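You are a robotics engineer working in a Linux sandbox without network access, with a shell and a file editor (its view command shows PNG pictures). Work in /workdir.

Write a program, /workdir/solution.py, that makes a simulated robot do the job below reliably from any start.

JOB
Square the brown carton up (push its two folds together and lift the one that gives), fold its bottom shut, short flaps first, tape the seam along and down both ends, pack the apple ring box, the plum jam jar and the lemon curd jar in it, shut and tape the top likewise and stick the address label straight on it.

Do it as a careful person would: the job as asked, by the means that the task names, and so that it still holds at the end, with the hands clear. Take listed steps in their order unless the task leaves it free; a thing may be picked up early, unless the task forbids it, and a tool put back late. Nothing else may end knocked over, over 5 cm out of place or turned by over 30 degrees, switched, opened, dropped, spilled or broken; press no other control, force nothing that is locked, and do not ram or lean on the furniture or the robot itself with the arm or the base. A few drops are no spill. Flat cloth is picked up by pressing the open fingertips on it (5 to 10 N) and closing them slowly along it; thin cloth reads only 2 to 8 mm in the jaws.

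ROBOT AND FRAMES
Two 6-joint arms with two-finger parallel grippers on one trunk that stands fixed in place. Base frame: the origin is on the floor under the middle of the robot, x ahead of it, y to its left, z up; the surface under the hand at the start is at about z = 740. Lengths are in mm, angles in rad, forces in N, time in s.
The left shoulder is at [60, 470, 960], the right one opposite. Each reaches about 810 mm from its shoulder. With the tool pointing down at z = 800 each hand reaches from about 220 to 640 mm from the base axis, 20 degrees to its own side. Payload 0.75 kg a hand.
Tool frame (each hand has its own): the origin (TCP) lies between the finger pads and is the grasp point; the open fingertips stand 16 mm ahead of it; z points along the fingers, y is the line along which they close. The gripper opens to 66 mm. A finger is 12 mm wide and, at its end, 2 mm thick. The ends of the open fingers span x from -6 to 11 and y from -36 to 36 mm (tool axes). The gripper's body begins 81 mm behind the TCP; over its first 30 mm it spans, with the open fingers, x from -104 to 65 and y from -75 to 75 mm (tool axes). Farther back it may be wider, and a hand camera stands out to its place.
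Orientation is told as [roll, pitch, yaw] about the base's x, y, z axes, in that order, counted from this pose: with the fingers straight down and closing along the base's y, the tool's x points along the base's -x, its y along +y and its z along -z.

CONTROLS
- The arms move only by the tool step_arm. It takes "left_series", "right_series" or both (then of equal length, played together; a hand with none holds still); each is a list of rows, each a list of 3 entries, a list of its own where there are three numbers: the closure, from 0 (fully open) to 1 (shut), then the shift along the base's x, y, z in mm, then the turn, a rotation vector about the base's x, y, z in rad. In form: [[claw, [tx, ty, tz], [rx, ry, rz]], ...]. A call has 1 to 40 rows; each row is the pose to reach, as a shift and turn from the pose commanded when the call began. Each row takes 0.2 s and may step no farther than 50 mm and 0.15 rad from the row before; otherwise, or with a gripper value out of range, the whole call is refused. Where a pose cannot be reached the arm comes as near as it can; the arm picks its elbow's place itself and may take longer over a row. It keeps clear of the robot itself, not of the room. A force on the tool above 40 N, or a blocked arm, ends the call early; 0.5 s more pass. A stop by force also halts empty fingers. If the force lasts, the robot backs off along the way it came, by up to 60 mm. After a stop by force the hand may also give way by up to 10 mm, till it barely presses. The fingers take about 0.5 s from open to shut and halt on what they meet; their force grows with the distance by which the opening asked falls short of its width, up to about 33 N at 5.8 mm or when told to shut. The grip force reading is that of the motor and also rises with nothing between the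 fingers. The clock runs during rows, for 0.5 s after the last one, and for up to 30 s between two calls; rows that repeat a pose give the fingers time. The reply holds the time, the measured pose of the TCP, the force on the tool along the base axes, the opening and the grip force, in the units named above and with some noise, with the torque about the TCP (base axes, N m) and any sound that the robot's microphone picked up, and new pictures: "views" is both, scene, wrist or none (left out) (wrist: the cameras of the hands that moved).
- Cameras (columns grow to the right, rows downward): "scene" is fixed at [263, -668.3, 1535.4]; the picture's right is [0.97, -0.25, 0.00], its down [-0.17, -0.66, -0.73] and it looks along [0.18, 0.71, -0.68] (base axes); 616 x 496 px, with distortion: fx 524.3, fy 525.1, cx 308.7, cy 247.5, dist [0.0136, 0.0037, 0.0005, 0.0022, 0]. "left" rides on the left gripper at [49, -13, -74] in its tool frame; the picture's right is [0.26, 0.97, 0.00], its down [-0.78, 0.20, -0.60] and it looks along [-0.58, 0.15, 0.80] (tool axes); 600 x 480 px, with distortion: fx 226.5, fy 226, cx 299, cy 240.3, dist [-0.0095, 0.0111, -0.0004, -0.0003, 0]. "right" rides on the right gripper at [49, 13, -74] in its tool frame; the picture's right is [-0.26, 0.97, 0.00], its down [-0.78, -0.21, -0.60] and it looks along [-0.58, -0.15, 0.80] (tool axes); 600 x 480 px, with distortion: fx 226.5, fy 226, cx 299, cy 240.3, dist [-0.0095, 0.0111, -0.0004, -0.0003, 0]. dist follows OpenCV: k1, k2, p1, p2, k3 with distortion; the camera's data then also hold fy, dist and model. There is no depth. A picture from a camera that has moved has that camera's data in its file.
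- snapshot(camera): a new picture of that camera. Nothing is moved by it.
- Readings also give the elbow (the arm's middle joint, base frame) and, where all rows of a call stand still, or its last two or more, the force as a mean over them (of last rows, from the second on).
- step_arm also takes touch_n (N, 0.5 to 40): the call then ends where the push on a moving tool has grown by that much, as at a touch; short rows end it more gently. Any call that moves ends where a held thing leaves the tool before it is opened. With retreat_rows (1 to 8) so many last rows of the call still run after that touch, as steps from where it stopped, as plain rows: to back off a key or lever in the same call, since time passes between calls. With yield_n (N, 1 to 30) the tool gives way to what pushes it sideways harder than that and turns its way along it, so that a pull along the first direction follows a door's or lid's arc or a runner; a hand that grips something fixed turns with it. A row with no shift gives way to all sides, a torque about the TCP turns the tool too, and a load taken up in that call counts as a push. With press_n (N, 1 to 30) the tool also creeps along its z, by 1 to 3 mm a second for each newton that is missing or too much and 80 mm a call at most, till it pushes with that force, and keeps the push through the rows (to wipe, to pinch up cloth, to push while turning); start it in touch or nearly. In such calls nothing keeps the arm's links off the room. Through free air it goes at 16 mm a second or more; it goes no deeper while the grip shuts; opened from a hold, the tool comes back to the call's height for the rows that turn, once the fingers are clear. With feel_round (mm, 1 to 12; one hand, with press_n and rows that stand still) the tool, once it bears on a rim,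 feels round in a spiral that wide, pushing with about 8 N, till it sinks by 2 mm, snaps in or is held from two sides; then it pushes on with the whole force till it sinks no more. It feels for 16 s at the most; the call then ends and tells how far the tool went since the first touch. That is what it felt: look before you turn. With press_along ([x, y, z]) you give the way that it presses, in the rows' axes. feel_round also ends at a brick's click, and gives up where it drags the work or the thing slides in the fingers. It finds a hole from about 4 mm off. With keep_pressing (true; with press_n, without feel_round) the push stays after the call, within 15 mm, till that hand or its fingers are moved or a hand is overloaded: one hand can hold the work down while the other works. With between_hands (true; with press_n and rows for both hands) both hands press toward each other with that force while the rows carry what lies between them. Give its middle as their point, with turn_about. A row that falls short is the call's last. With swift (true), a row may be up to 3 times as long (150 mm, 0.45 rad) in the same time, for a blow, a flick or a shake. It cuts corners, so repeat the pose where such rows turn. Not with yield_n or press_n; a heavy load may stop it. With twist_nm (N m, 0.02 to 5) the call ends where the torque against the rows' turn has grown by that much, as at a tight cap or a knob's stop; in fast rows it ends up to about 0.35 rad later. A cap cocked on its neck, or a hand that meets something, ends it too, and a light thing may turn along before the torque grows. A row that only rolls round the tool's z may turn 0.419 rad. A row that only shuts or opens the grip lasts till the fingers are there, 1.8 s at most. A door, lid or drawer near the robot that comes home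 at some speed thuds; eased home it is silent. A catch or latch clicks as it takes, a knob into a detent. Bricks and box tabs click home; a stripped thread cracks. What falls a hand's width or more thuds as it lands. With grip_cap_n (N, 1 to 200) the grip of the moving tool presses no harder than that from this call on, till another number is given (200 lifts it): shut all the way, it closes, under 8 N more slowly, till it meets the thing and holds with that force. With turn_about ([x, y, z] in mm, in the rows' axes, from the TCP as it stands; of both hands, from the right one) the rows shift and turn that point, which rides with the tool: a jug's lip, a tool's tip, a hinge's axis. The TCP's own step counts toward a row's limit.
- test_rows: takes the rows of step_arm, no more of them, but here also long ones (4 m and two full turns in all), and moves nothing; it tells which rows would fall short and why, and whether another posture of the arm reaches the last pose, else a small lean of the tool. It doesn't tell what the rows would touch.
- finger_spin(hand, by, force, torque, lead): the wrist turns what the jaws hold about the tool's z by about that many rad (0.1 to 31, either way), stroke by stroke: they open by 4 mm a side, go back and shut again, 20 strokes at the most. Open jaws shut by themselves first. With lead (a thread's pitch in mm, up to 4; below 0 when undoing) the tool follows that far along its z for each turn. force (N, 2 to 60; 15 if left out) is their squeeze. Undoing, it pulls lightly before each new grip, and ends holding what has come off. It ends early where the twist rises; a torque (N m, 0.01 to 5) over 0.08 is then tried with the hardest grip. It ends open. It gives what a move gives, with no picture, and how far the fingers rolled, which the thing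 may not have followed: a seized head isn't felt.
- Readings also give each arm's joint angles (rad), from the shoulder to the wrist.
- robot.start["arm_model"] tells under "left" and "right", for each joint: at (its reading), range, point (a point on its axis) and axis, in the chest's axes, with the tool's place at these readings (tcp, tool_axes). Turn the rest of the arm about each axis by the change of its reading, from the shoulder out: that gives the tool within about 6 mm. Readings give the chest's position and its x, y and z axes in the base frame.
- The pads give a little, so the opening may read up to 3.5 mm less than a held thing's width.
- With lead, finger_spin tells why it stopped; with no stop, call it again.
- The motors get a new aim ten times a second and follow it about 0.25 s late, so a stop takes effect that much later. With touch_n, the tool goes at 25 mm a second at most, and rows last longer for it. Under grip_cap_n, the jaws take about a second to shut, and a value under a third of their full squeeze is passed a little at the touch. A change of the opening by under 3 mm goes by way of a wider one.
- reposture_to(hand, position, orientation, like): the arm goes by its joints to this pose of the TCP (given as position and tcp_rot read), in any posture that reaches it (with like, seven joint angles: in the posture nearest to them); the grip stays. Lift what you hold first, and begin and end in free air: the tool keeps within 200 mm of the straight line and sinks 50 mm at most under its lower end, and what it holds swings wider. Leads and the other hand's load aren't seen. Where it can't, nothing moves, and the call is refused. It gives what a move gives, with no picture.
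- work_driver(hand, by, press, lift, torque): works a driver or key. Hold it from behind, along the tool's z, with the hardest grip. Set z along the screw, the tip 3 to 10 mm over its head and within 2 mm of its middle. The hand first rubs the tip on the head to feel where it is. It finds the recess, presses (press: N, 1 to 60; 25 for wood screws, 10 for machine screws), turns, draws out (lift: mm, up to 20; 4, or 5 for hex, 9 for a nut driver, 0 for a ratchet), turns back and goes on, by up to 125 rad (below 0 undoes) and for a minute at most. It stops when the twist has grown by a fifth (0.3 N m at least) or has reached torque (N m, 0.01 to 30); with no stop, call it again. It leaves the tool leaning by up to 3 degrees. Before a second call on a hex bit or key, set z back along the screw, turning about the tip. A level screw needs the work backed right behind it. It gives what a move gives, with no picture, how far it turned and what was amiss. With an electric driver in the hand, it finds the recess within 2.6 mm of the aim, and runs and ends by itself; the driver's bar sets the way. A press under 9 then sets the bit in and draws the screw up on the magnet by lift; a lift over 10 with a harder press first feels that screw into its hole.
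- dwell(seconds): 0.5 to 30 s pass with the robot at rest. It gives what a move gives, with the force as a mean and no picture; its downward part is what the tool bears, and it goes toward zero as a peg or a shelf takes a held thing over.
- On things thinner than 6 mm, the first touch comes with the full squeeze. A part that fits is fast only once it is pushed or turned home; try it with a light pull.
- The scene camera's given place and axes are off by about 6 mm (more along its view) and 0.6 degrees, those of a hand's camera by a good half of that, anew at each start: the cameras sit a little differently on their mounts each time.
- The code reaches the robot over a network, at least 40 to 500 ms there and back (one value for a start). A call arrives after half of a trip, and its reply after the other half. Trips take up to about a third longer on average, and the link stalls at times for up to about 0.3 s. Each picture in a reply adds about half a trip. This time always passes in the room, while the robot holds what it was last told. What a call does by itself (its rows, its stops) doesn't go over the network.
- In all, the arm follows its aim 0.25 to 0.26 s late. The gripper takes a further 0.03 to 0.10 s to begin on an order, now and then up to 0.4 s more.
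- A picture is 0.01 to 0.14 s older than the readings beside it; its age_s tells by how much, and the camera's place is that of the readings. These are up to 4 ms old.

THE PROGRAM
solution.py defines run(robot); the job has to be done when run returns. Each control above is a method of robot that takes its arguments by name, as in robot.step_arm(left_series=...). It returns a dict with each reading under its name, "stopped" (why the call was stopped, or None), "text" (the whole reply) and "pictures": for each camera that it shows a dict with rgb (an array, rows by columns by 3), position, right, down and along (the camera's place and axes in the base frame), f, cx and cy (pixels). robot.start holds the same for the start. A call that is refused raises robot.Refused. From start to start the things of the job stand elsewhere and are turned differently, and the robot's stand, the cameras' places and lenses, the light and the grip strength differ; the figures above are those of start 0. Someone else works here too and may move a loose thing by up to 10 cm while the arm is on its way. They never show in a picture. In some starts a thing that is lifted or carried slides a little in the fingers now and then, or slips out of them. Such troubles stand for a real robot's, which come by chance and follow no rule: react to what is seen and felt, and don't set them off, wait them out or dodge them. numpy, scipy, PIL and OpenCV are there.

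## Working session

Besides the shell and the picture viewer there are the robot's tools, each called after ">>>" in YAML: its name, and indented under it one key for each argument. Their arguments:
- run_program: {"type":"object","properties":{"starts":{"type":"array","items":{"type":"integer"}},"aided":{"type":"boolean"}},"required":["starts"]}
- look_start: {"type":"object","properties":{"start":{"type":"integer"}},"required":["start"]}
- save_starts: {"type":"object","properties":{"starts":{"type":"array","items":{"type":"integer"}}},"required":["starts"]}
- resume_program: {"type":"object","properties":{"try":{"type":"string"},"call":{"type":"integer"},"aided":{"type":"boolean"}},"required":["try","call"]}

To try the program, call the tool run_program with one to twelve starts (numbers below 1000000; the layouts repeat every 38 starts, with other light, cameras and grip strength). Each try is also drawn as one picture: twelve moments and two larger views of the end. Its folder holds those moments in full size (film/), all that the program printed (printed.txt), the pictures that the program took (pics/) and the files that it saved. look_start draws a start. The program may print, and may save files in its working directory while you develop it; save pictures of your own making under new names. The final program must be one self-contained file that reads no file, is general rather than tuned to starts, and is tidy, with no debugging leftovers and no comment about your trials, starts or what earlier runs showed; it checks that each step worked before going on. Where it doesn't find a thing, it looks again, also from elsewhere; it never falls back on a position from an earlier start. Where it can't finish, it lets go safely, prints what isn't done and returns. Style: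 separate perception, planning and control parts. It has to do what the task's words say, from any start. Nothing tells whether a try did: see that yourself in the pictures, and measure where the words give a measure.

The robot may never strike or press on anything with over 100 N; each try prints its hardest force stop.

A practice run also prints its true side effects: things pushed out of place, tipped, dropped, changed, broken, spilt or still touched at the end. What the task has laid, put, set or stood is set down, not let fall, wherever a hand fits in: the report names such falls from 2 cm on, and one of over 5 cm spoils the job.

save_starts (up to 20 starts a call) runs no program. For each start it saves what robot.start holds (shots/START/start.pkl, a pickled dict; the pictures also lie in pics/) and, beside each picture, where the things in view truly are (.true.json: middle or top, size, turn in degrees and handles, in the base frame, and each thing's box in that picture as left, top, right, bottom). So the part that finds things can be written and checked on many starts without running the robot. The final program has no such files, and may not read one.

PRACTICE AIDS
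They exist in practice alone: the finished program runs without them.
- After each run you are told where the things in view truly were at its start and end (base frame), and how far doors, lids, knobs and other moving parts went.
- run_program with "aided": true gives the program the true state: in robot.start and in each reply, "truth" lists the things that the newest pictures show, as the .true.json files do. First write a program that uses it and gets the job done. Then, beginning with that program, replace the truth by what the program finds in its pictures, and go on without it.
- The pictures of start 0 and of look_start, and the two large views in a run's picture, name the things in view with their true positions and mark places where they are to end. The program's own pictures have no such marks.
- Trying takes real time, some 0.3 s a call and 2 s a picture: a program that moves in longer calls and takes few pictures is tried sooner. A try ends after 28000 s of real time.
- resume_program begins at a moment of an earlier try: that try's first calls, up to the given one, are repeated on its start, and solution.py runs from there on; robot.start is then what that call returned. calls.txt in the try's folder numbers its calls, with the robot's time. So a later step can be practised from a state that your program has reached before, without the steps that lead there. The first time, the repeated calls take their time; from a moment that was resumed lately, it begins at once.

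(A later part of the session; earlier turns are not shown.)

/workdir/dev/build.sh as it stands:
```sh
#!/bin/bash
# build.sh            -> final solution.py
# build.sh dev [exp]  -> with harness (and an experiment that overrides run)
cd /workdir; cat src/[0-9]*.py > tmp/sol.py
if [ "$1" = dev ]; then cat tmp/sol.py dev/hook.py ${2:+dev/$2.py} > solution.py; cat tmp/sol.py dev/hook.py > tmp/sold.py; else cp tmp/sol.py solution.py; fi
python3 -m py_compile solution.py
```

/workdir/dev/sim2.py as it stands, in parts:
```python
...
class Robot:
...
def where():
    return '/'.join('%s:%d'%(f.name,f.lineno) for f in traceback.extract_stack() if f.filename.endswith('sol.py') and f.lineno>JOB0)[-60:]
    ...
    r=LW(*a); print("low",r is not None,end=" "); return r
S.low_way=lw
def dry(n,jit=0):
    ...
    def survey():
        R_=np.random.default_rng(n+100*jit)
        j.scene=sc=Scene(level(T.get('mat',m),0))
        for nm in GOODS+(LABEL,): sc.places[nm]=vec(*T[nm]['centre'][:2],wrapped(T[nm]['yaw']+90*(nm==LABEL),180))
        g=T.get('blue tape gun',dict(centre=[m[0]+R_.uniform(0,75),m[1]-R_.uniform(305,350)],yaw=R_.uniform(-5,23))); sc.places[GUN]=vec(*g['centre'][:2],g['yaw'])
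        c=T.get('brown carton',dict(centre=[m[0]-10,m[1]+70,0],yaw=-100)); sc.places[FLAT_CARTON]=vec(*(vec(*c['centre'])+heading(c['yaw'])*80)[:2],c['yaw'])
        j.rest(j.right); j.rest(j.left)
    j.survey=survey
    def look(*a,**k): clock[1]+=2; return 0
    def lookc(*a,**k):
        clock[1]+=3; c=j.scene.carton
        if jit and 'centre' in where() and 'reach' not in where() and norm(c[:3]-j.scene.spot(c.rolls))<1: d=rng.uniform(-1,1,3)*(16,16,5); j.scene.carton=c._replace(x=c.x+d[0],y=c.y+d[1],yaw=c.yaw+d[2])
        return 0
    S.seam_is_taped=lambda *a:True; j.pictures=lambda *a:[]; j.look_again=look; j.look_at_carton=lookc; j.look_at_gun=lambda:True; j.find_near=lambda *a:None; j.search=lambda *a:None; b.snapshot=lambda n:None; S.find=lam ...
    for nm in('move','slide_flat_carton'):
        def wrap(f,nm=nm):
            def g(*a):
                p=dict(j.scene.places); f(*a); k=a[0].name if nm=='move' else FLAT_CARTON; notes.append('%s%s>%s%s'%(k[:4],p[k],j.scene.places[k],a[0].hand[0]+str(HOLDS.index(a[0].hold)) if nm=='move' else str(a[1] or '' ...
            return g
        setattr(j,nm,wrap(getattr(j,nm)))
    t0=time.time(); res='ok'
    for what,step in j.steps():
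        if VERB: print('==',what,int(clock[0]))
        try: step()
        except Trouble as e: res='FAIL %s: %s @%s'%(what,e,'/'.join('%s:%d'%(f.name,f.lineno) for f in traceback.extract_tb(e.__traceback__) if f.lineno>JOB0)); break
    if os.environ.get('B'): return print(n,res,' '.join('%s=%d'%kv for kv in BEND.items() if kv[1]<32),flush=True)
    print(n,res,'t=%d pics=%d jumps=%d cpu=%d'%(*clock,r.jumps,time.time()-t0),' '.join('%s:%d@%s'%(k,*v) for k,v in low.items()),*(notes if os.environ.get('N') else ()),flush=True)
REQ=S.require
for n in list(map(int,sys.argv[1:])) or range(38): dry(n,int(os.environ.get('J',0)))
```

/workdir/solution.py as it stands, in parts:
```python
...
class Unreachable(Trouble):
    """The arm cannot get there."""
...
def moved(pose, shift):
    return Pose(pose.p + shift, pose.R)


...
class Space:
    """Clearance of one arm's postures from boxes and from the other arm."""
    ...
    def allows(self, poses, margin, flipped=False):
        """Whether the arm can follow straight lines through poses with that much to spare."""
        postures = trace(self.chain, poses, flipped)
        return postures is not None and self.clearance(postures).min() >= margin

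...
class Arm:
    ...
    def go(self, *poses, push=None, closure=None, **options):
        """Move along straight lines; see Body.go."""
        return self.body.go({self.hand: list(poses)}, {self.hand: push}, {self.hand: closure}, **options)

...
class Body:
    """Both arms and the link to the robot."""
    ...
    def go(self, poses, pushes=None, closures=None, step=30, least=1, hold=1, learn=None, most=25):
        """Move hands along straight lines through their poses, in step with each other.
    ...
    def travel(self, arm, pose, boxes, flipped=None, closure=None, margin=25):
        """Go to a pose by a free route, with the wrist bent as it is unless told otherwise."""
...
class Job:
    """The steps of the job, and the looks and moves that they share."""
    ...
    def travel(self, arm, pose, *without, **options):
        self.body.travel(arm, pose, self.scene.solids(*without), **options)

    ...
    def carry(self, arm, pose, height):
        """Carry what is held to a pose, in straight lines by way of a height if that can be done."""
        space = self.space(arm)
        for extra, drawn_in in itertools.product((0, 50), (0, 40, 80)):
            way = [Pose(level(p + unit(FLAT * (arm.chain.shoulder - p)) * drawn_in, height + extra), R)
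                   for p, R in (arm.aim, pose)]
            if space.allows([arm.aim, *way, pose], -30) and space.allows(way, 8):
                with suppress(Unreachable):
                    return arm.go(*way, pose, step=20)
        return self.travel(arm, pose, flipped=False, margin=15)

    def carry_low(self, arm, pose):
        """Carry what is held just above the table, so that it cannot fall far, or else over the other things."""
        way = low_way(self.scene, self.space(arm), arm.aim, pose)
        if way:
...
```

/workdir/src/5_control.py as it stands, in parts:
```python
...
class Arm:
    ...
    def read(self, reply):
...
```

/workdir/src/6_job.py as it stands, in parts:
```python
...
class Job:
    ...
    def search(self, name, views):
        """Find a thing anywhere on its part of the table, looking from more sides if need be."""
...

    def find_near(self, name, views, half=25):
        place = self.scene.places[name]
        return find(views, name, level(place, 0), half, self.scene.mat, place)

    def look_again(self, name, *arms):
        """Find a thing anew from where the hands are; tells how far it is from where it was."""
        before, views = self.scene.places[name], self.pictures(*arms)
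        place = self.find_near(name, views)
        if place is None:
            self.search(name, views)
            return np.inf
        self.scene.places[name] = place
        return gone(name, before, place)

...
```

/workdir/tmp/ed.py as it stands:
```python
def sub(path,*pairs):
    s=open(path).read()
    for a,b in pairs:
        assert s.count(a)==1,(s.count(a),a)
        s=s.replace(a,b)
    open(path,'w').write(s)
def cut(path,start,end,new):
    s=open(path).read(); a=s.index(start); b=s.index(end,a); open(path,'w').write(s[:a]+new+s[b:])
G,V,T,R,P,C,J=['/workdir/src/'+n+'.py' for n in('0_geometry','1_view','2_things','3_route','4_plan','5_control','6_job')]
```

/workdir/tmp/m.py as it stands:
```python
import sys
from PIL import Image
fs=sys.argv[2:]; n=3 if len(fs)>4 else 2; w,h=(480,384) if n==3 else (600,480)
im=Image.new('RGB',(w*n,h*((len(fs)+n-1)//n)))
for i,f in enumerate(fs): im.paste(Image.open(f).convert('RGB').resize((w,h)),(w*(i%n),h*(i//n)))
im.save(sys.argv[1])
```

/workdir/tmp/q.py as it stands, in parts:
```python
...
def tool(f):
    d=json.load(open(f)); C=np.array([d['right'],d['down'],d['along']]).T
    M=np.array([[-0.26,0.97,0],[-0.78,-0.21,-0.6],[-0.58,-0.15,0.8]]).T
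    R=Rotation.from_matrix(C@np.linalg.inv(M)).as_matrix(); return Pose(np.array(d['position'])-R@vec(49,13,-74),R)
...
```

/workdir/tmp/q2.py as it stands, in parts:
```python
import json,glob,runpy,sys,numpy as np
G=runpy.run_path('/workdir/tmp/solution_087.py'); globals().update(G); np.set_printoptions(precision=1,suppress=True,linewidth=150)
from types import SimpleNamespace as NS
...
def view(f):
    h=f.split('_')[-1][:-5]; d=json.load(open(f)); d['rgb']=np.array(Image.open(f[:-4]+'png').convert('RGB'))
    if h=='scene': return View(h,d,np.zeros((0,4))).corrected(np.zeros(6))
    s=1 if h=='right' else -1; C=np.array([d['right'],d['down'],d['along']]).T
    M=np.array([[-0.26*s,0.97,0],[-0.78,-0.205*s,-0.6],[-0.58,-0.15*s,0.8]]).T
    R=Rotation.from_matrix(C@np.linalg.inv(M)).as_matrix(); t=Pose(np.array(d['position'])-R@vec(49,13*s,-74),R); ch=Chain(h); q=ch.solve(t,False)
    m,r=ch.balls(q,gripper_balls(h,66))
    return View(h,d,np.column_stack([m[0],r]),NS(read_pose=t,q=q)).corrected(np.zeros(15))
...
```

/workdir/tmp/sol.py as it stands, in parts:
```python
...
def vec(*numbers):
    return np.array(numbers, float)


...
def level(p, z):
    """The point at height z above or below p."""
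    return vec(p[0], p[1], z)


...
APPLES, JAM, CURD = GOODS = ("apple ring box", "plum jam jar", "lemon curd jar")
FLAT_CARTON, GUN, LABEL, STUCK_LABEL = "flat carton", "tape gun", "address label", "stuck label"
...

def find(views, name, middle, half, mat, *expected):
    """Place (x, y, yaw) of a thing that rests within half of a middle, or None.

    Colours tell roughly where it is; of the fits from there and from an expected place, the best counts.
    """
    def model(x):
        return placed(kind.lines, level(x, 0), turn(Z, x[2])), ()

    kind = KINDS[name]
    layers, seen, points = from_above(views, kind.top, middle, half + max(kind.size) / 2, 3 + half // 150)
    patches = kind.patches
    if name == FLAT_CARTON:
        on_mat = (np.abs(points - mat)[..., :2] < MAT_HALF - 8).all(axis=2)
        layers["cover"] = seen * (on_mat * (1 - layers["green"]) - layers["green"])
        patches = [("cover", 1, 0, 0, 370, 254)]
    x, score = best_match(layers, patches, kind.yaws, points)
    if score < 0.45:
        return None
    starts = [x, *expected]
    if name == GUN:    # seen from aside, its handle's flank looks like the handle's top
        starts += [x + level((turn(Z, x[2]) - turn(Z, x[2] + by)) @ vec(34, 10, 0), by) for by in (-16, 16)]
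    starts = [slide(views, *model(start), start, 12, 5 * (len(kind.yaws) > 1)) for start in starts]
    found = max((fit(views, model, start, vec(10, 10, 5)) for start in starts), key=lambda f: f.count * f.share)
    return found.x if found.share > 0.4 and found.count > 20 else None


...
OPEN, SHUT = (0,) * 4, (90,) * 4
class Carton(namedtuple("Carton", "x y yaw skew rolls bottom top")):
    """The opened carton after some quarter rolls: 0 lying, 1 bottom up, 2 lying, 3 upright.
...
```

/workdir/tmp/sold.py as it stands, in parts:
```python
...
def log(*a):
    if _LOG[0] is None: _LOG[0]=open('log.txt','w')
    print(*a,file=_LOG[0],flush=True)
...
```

```bash
cd /workdir/tmp && python3 - <<'EOF'
from ed import *
sub(T,('def find(views, name, middle, half, mat, *expected):','def find(views, name, middle, half, mat, *expected, least=0.45):'),('    if score < 0.45:\n        return None\n    starts = [x, *expected]','    if score < least:\n        return None\n    starts = [x, *expected]'))
sub(J,('''    def find_near(self, name, views, half=25):
        place = self.scene.places[name]
        return find(views, name, level(place, 0), half, self.scene.mat, place)''','''    def find_near(self, name, views, half=25, **options):
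        place = self.scene.places[name]
        return find(views, name, level(place, 0), half, self.scene.mat, place, **options)'''),
('''        place = self.find_near(name, views)
        if place is None:
            self.search(name, views)
''','''        place = self.find_near(name, views)
        if place is None and name == APPLES:    # from close by, only a part of the box may be in the picture
            place = self.find_near(name, views, least=0.25)
        if place is None:
            self.search(name, views)
'''))
EOF
cd ..; dev/build.sh dev x3; python3 - <<'EOF'
s=open('dev/sim2.py').read()
s=s.replace("    t0=time.time(); res='ok'\n","""    t0=time.time(); res='ok'
    def setup():
        survey(); sc=j.scene; sc.places.pop(FLAT_CARTON); sc.places.pop(JAM); sc.carton=Carton(*(vec(400,-147,0)+rng.uniform(-3,3,3)*(1,1,.3)),0,3,SHUT,OPEN)
        for k in APPLES,CURD: sc.places[k]=sc.places[k]+rng.uniform(-4,4,3)*(1,1,.4)
    j.steps=lambda:[('s',setup),('pack',j.pack_goods)]
""").replace("if jit and 'centre'","if 0 and 'centre'").replace("dry(n,int(os.environ.get('J',0)))","dry(17,n)")
open('dev/sim3.py','w').write(s)
EOF
(N=1 timeout 60 python3 dev/sim3.py 1 2 3 | cut -c1-400 &  N=1 timeout 60 python3 dev/sim3.py 4 5 6 | cut -c1-400; wait)
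cat > tmp/q4.py <<'EOF'
exec(open('tmp/q2.py').read())
v=view(sorted(glob.glob('runs/087_start207/pics/*_left.json'))[-1]); print(v.tool.p,v.tool.R[:,2]*100,np.degrees(v.q))
fs=sorted(glob.glob('runs/087_start205/pics/*.json'))[-6:-4]; vs=[view(f) for f in fs]
for dz in 5,10,15:
    vs[1].p=vs[1].p-Z*5; print(dz,find(vs,APPLES,vec(335,66,0),25,vec(470,-180,0),vec(335,66,90)),find(vs,APPLES,vec(335,66,0),25,vec(470,-180,0),vec(335,66,90),least=.25))
EOF
python3 tmp/q4.py
```

```text
low True low True 17 ok t=143 pics=30 jumps=0 cpu=2  appl[440.  54.   8.]>[315.  66. -90.]l1 lemo[425. 135.  18.]>[315.  54.   0.]l0
low True low True 17 ok t=142 pics=30 jumps=0 cpu=2  appl[441.  49.   8.]>[315.  66. -90.]l0 lemo[422. 134.  16.]>[315.  54.   0.]l0
low False low True 17 ok t=144 pics=30 jumps=0 cpu=1  appl[442.  57.   8.]>[315.  66. -90.]l2 lemo[424. 137.  18.]>[315.  54.   0.]l0
low True low True 17 ok t=142 pics=30 jumps=0 cpu=2  appl[447.  51.   8.]>[315.  66. -90.]l0 lemo[426. 137.  17.]>[315.  54.   0.]l0
low False low True 17 ok t=144 pics=30 jumps=0 cpu=2  appl[440.  54.   9.]>[315.  66. -90.]l2 lemo[421. 134.  16.]>[315.  54.   0.]l0
low True low True 17 ok t=142 pics=30 jumps=0 cpu=2  appl[444.  50.   8.]>[315.  66. -90.]l0 lemo[423. 135.  18.]>[315.  54.   0.]l0
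[405.4  44.8 825.1] [ 36.9  -0.5 -93. ] [ 57.4  39.9  78.  -23.   52.1  84.5]
Traceback (most recent call last):
  File "/workdir/tmp/q4.py", line 5, in <module>
    vs[1].p=vs[1].p-Z*5; print(dz,find(vs,APPLES,vec(335,66,0),25,vec(470,-180,0),vec(335,66,90)),find(vs,APPLES,vec(335,66,0),25,vec(470,-180,0),vec(335,66,90),least=.25))
                                                                                                  ~~~~^^^^^^^^^^^^^^^^^^^^^^^^^^^^^^^^^^^^^^^^^^^^^^^^^^^^^^^^^^^^^^^^^^^^^
TypeError: find() got an unexpected keyword argument 'least'
```

```bash
cd /workdir; sed -i "s#tmp/solution_087.py#tmp/sol.py#" tmp/q2.py; python3 tmp/q4.py; python3 - <<'EOF'
s=open('dev/sim3.py').read()
s=s.replace("def look(*a,**k): clock[1]+=2; return 0","def look(name,*a,**k): j.scene.places[name]=j.scene.places[name]+rng.uniform(-4,4,3)*(1,1,.5); return 0")
s=s.replace("sc.places.pop(JAM);","sc.places.pop(JAM); sc.mat=sc.mat+rng.uniform(-6,6,3)*(1,1,0);")
open('dev/sim3.py','w').write(s)
EOF
(N=1 timeout 60 python3 dev/sim3.py $(seq 1 12) | cut -c1-250 &  N=1 timeout 60 python3 dev/sim3.py $(seq 13 24) | cut -c1-250; wait)
```

```text
[405.4  44.8 825.1] [ 36.9  -0.5 -93. ] [ 57.4  39.9  78.  -23.   52.1  84.5]
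5 None [334.8  70.2 -90.2]
10 None [334.7  65.3 -91.8]
15 None [333.4  60.3  88.7]
low True low True 17 ok t=146 pics=18 jumps=0 cpu=1  lemo[419. 140.  17.]>[315.  51.  -0.]l0 appl[446.  52.   8.]>[319.  68. -90.]l0
low True low True 17 ok t=142 pics=18 jumps=0 cpu=1  appl[441.  49.   7.]>[313.  70. -89.]l0 lemo[424. 138.  16.]>[311.  57.  -0.]l0
low True low True 17 ok t=142 pics=18 jumps=0 cpu=1  appl[443.  50.   9.]>[314.  64. -89.]l0 lemo[420. 137.  17.]>[313.  55.  -0.]l0
low True low True 17 ok t=142 pics=18 jumps=0 cpu=1  appl[445.  50.   9.]>[299.  70. -88.]l0 lemo[423. 141.  17.]>[300.  54.   0.]l0
low True low True 17 ok t=142 pics=18 jumps=0 cpu=1  appl[442.  49.   7.]>[321.  65. -90.]l0 lemo[427. 139.  16.]>[320.  57.  -1.]l0
low True low True 17 ok t=146 pics=18 jumps=0 cpu=1  lemo[420. 134.  18.]>[318.  50.  -1.]l0 appl[444.  52.   9.]>[318.  66. -92.]l0
low True low True 17 ok t=143 pics=18 jumps=0 cpu=1  appl[439.  56.   9.]>[317.  70. -89.]l1 lemo[423. 136.  16.]>[313.  54.  -0.]l0
low False low True 17 ok t=144 pics=18 jumps=0 cpu=1  appl[443.  52.   7.]>[312.  64. -90.]l2 lemo[423. 136.  16.]>[309.  51.  -0.]l0
low True low True 17 ok t=144 pics=18 jumps=0 cpu=2  appl[446.  56.   6.]>[322.  65. -89.]l4 lemo[422. 138.  16.]>[323.  57.   1.]l0
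low True low True 17 ok t=142 pics=18 jumps=0 cpu=1  appl[445.  56.   8.]>[304.  63. -89.]l1 lemo[427. 141.  16.]>[301.  53.  -1.]l0
low True low True 17 ok t=142 pics=18 jumps=0 cpu=1  appl[440.  50.   9.]>[313.  67. -90.]l0 lemo[424. 137.  17.]>[309.  55.  -1.]l0
low True low True 17 ok t=143 pics=18 jumps=0 cpu=1  appl[444.  50.   9.]>[312.  66. -88.]l1 lemo[426. 134.  17.]>[309.  57.   1.]l0
low True low True 17 ok t=142 pics=18 jumps=0 cpu=1  appl[444.  49.   9.]>[319.  66. -92.]l0 lemo[427. 136.  18.]>[321.  58.  -2.]l0
low True low True 17 ok t=142 pics=18 jumps=0 cpu=1  appl[445.  55.   8.]>[319.  64. -89.]l0 lemo[424. 140.  16.]>[320.  50.  -1.]l0
low True low True 17 ok t=142 pics=18 jumps=0 cpu=1  appl[445.  52.   8.]>[320.  65. -91.]l0 lemo[427. 140.  18.]>[319.  56.  -1.]l0
low True low True 17 ok t=144 pics=18 jumps=0 cpu=2  appl[446.  56.   7.]>[320.  67. -91.]l4 lemo[425. 135.  18.]>[313.  53.   1.]l0
low False low True 17 ok t=144 pics=18 jumps=0 cpu=1  appl[442.  54.   9.]>[315.  67. -90.]l2 lemo[419. 136.  17.]>[322.  57.  -0.]l0
low True low True 17 ok t=147 pics=18 jumps=0 cpu=1  lemo[420. 137.  18.]>[310.  56.   1.]l0 appl[444.  54.   8.]>[317.  63. -90.]l0
low True low True 17 ok t=142 pics=18 jumps=0 cpu=1  appl[445.  53.   7.]>[315.  65. -90.]l0 lemo[426. 141.  17.]>[316.  54.  -0.]l0
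low True low True 17 ok t=143 pics=18 jumps=0 cpu=1  appl[440.  57.   9.]>[315.  69. -92.]l1 lemo[423. 139.  16.]>[314.  55.  -0.]l0
low True low True 17 ok t=142 pics=18 jumps=0 cpu=1  appl[442.  50.   9.]>[320.  64. -91.]l0 lemo[424. 136.  18.]>[316.  54.   1.]l0
low False low True 17 ok t=146 pics=18 jumps=0 cpu=1  appl[446.  56.   7.]>[316.  65. -92.]l3 lemo[423. 139.  16.]>[315.  53.   1.]l0
low True low True 17 ok t=142 pics=18 jumps=0 cpu=1  appl[441.  51.   9.]>[316.  66. -89.]l0 lemo[423. 137.  17.]>[321.  50.   1.]l0
low True low True 17 ok t=142 pics=18 jumps=0 cpu=1  appl[446.  50.   9.]>[314.  62. -91.]l0 lemo[426. 140.  17.]>[309.  56.   1.]l0
```

```bash
cd /workdir/tmp && python3 - <<'EOF'
from ed import *
sub(J,('''        """Carry what is held to a pose, in straight lines by way of a height if that can be done."""
        space = self.space(arm)
''','''        """Carry what is held to a pose, in straight lines by way of a height if that can be done."""
        def raised(low):
            highs = (moved(low, Z * up) for up in (130, 90, 40))
            return next((high for high in highs if space.allows([low, high], -30) and space.allows([high], 0)), low)

        space = self.space(arm)
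'''),('''        return self.travel(arm, pose, flipped=False, margin=15)

    def carry_low''','''        with suppress(Unreachable):
            return self.travel(arm, pose, flipped=False, margin=15)
        arm.go(raised(arm.aim), step=20)
        self.travel(arm, raised(pose), flipped=False, margin=8)
        return arm.go(pose, step=20)

    def carry_low'''))
EOF
cd ..; dev/build.sh; cp solution.py tmp/solution_final.py
cat > dev/x10.py <<'EOF'
STOP=99
class TimeUp(BaseException): pass
_T0=time.time()
def _p(job,r):
    _s=Body.send
    def send(s,rows):
        if time.time()-_T0>32*60: log('TIME UP'); raise TimeUp('practice run cut short on purpose') from None
        _s(s,rows)
    Body.send=send; sys.tracebacklimit=0
PATCH=[_p]
EOF
dev/build.sh dev x10; grep -h "^== " runs/081_start115/log.txt | tr '\n' ';'; echo; python3 - <<'EOF'
s=open('dev/sim3.py').read()
s=s.replace("S.low_way=lw","""S.low_way=lambda *a:None
_al=Space.allows; Space.allows=lambda s,p,m,*a:False if m==8 and len(p)==2 else _al(s,p,m,*a)
_tr=Job.travel
def tr(s,*a,**k):
    if k.get('margin')==15 and 'carry' in where(): print('forced',end=' '); raise Unreachable('x')
    return _tr(s,*a,**k)
Job.travel=tr""")
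open('dev/sim4.py','w').write(s)
EOF
(N=1 timeout 50 python3 dev/sim4.py 1 2 3 4 | cut -c1-250 & N=1 timeout 50 python3 dev/sim2.py 16 | cut -c1-250; wait)
```

```text
== 0 find the things #0 t=0 real=0;== 1 make room for the carton #38 t=88 real=313;== 2 square the carton up #64 t=161 real=460;== 3 stand the carton bottom up #95 t=241 real=592;== 4 fold the bottom shut #120 t=290 real=662;== 5 tape the bottom #191 t=410 real=870;== 6 lay the carton down #280 t=587 real=1220;== 7 stand the carton upright #305 t=636 real=1281;== 8 pack the goods #322 t=671 real=1332;== 9 fold the top shut #515 t=1020 real=1960;== 10 tape the top #602 t=1174 real=2282;== 11 stick the label on #692 t=1348 real=2740;== done #755 t=1458 real=2934;
forced forced forced forced 17 ok t=159 pics=18 jumps=0 cpu=1  lemo[419. 140.  17.]>[315.  51.  -0.]l0 appl[446.  52.   8.]>[319.  68. -90.]l0
forced forced forced forced 17 ok t=155 pics=18 jumps=0 cpu=1  appl[441.  49.   7.]>[313.  70. -89.]l0 lemo[424. 138.  16.]>[311.  57.  -0.]l0
forced forced forced forced 17 ok t=154 pics=18 jumps=0 cpu=2  appl[443.  50.   9.]>[314.  64. -89.]l0 lemo[420. 137.  17.]>[313.  55.  -0.]l0
forced forced forced forced 17 ok t=154 pics=18 jumps=0 cpu=2  appl[445.  50.   9.]>[299.  70. -88.]l0 lemo[423. 141.  17.]>[300.  54.   0.]l0
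low False low True low True 16 ok t=1136 pics=140 jumps=10 cpu=21 r-plat:-4@travel:1715 l-plum :-15@clamp:2110 r-cart:-14@clamp:2110 l-cart:-29@clamp:2110 l-room:-1@hand_over:2345 appl[552.  19.   3.]>[471. 150. -60.]l2 flat[ 474. -252.  -85.]>[ 380.
```

```bash
cd /workdir; cat dev/build.sh; cat dev/x10.py; ls runs | tail -15; ls src; wc -l src/* solution.py
```

```text
#!/bin/bash
# build.sh            -> final solution.py
# build.sh dev [exp]  -> with harness (and an experiment that overrides run)
cd /workdir; cat src/[0-9]*.py > tmp/sol.py
if [ "$1" = dev ]; then cat tmp/sol.py dev/hook.py ${2:+dev/$2.py} > solution.py; cat tmp/sol.py dev/hook.py > tmp/sold.py; else cp tmp/sol.py solution.py; fi
python3 -m py_compile solution.py
STOP=99
class TimeUp(BaseException): pass
_T0=time.time()
def _p(job,r):
    _s=Body.send
    def send(s,rows):
        if time.time()-_T0>32*60: log('TIME UP'); raise TimeUp('practice run cut short on purpose') from None
        _s(s,rows)
    Body.send=send; sys.tracebacklimit=0
PATCH=[_p]
085_start200
085_start201
085_start202
085_start203
086_start197
087_start204
087_start205
087_start206
087_start207
087_start208
087_start209
087_start210
087_start211
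087_start212
087_start213
0_geometry.py
1_view.py
2_things.py
3_route.py
4_plan.py
5_control.py
6_job.py
   220 src/0_geometry.py
   253 src/1_view.py
   370 src/2_things.py
    83 src/3_route.py
   443 src/4_plan.py
   303 src/5_control.py
   976 src/6_job.py
  2799 solution.py
  5447 total
```

```bash
cd /workdir; sed -i 's/32\*60/28*60/' dev/x10.py; dev/build.sh dev x10; tail -12 solution.py
```

```text
        except Exception: log(traceback.format_exc()); print(traceback.format_exc()[-600:]); return
    log('== done #%d t=%.0f real=%.0f'%(r.n,r.o['time'],time.time()-t0)); print('done')
STOP=99
class TimeUp(BaseException): pass
_T0=time.time()
def _p(job,r):
    _s=Body.send
    def send(s,rows):
        if time.time()-_T0>28*60: log('TIME UP'); raise TimeUp('practice run cut short on purpose') from None
        _s(s,rows)
    Body.send=send; sys.tracebacklimit=0
PATCH=[_p]
```

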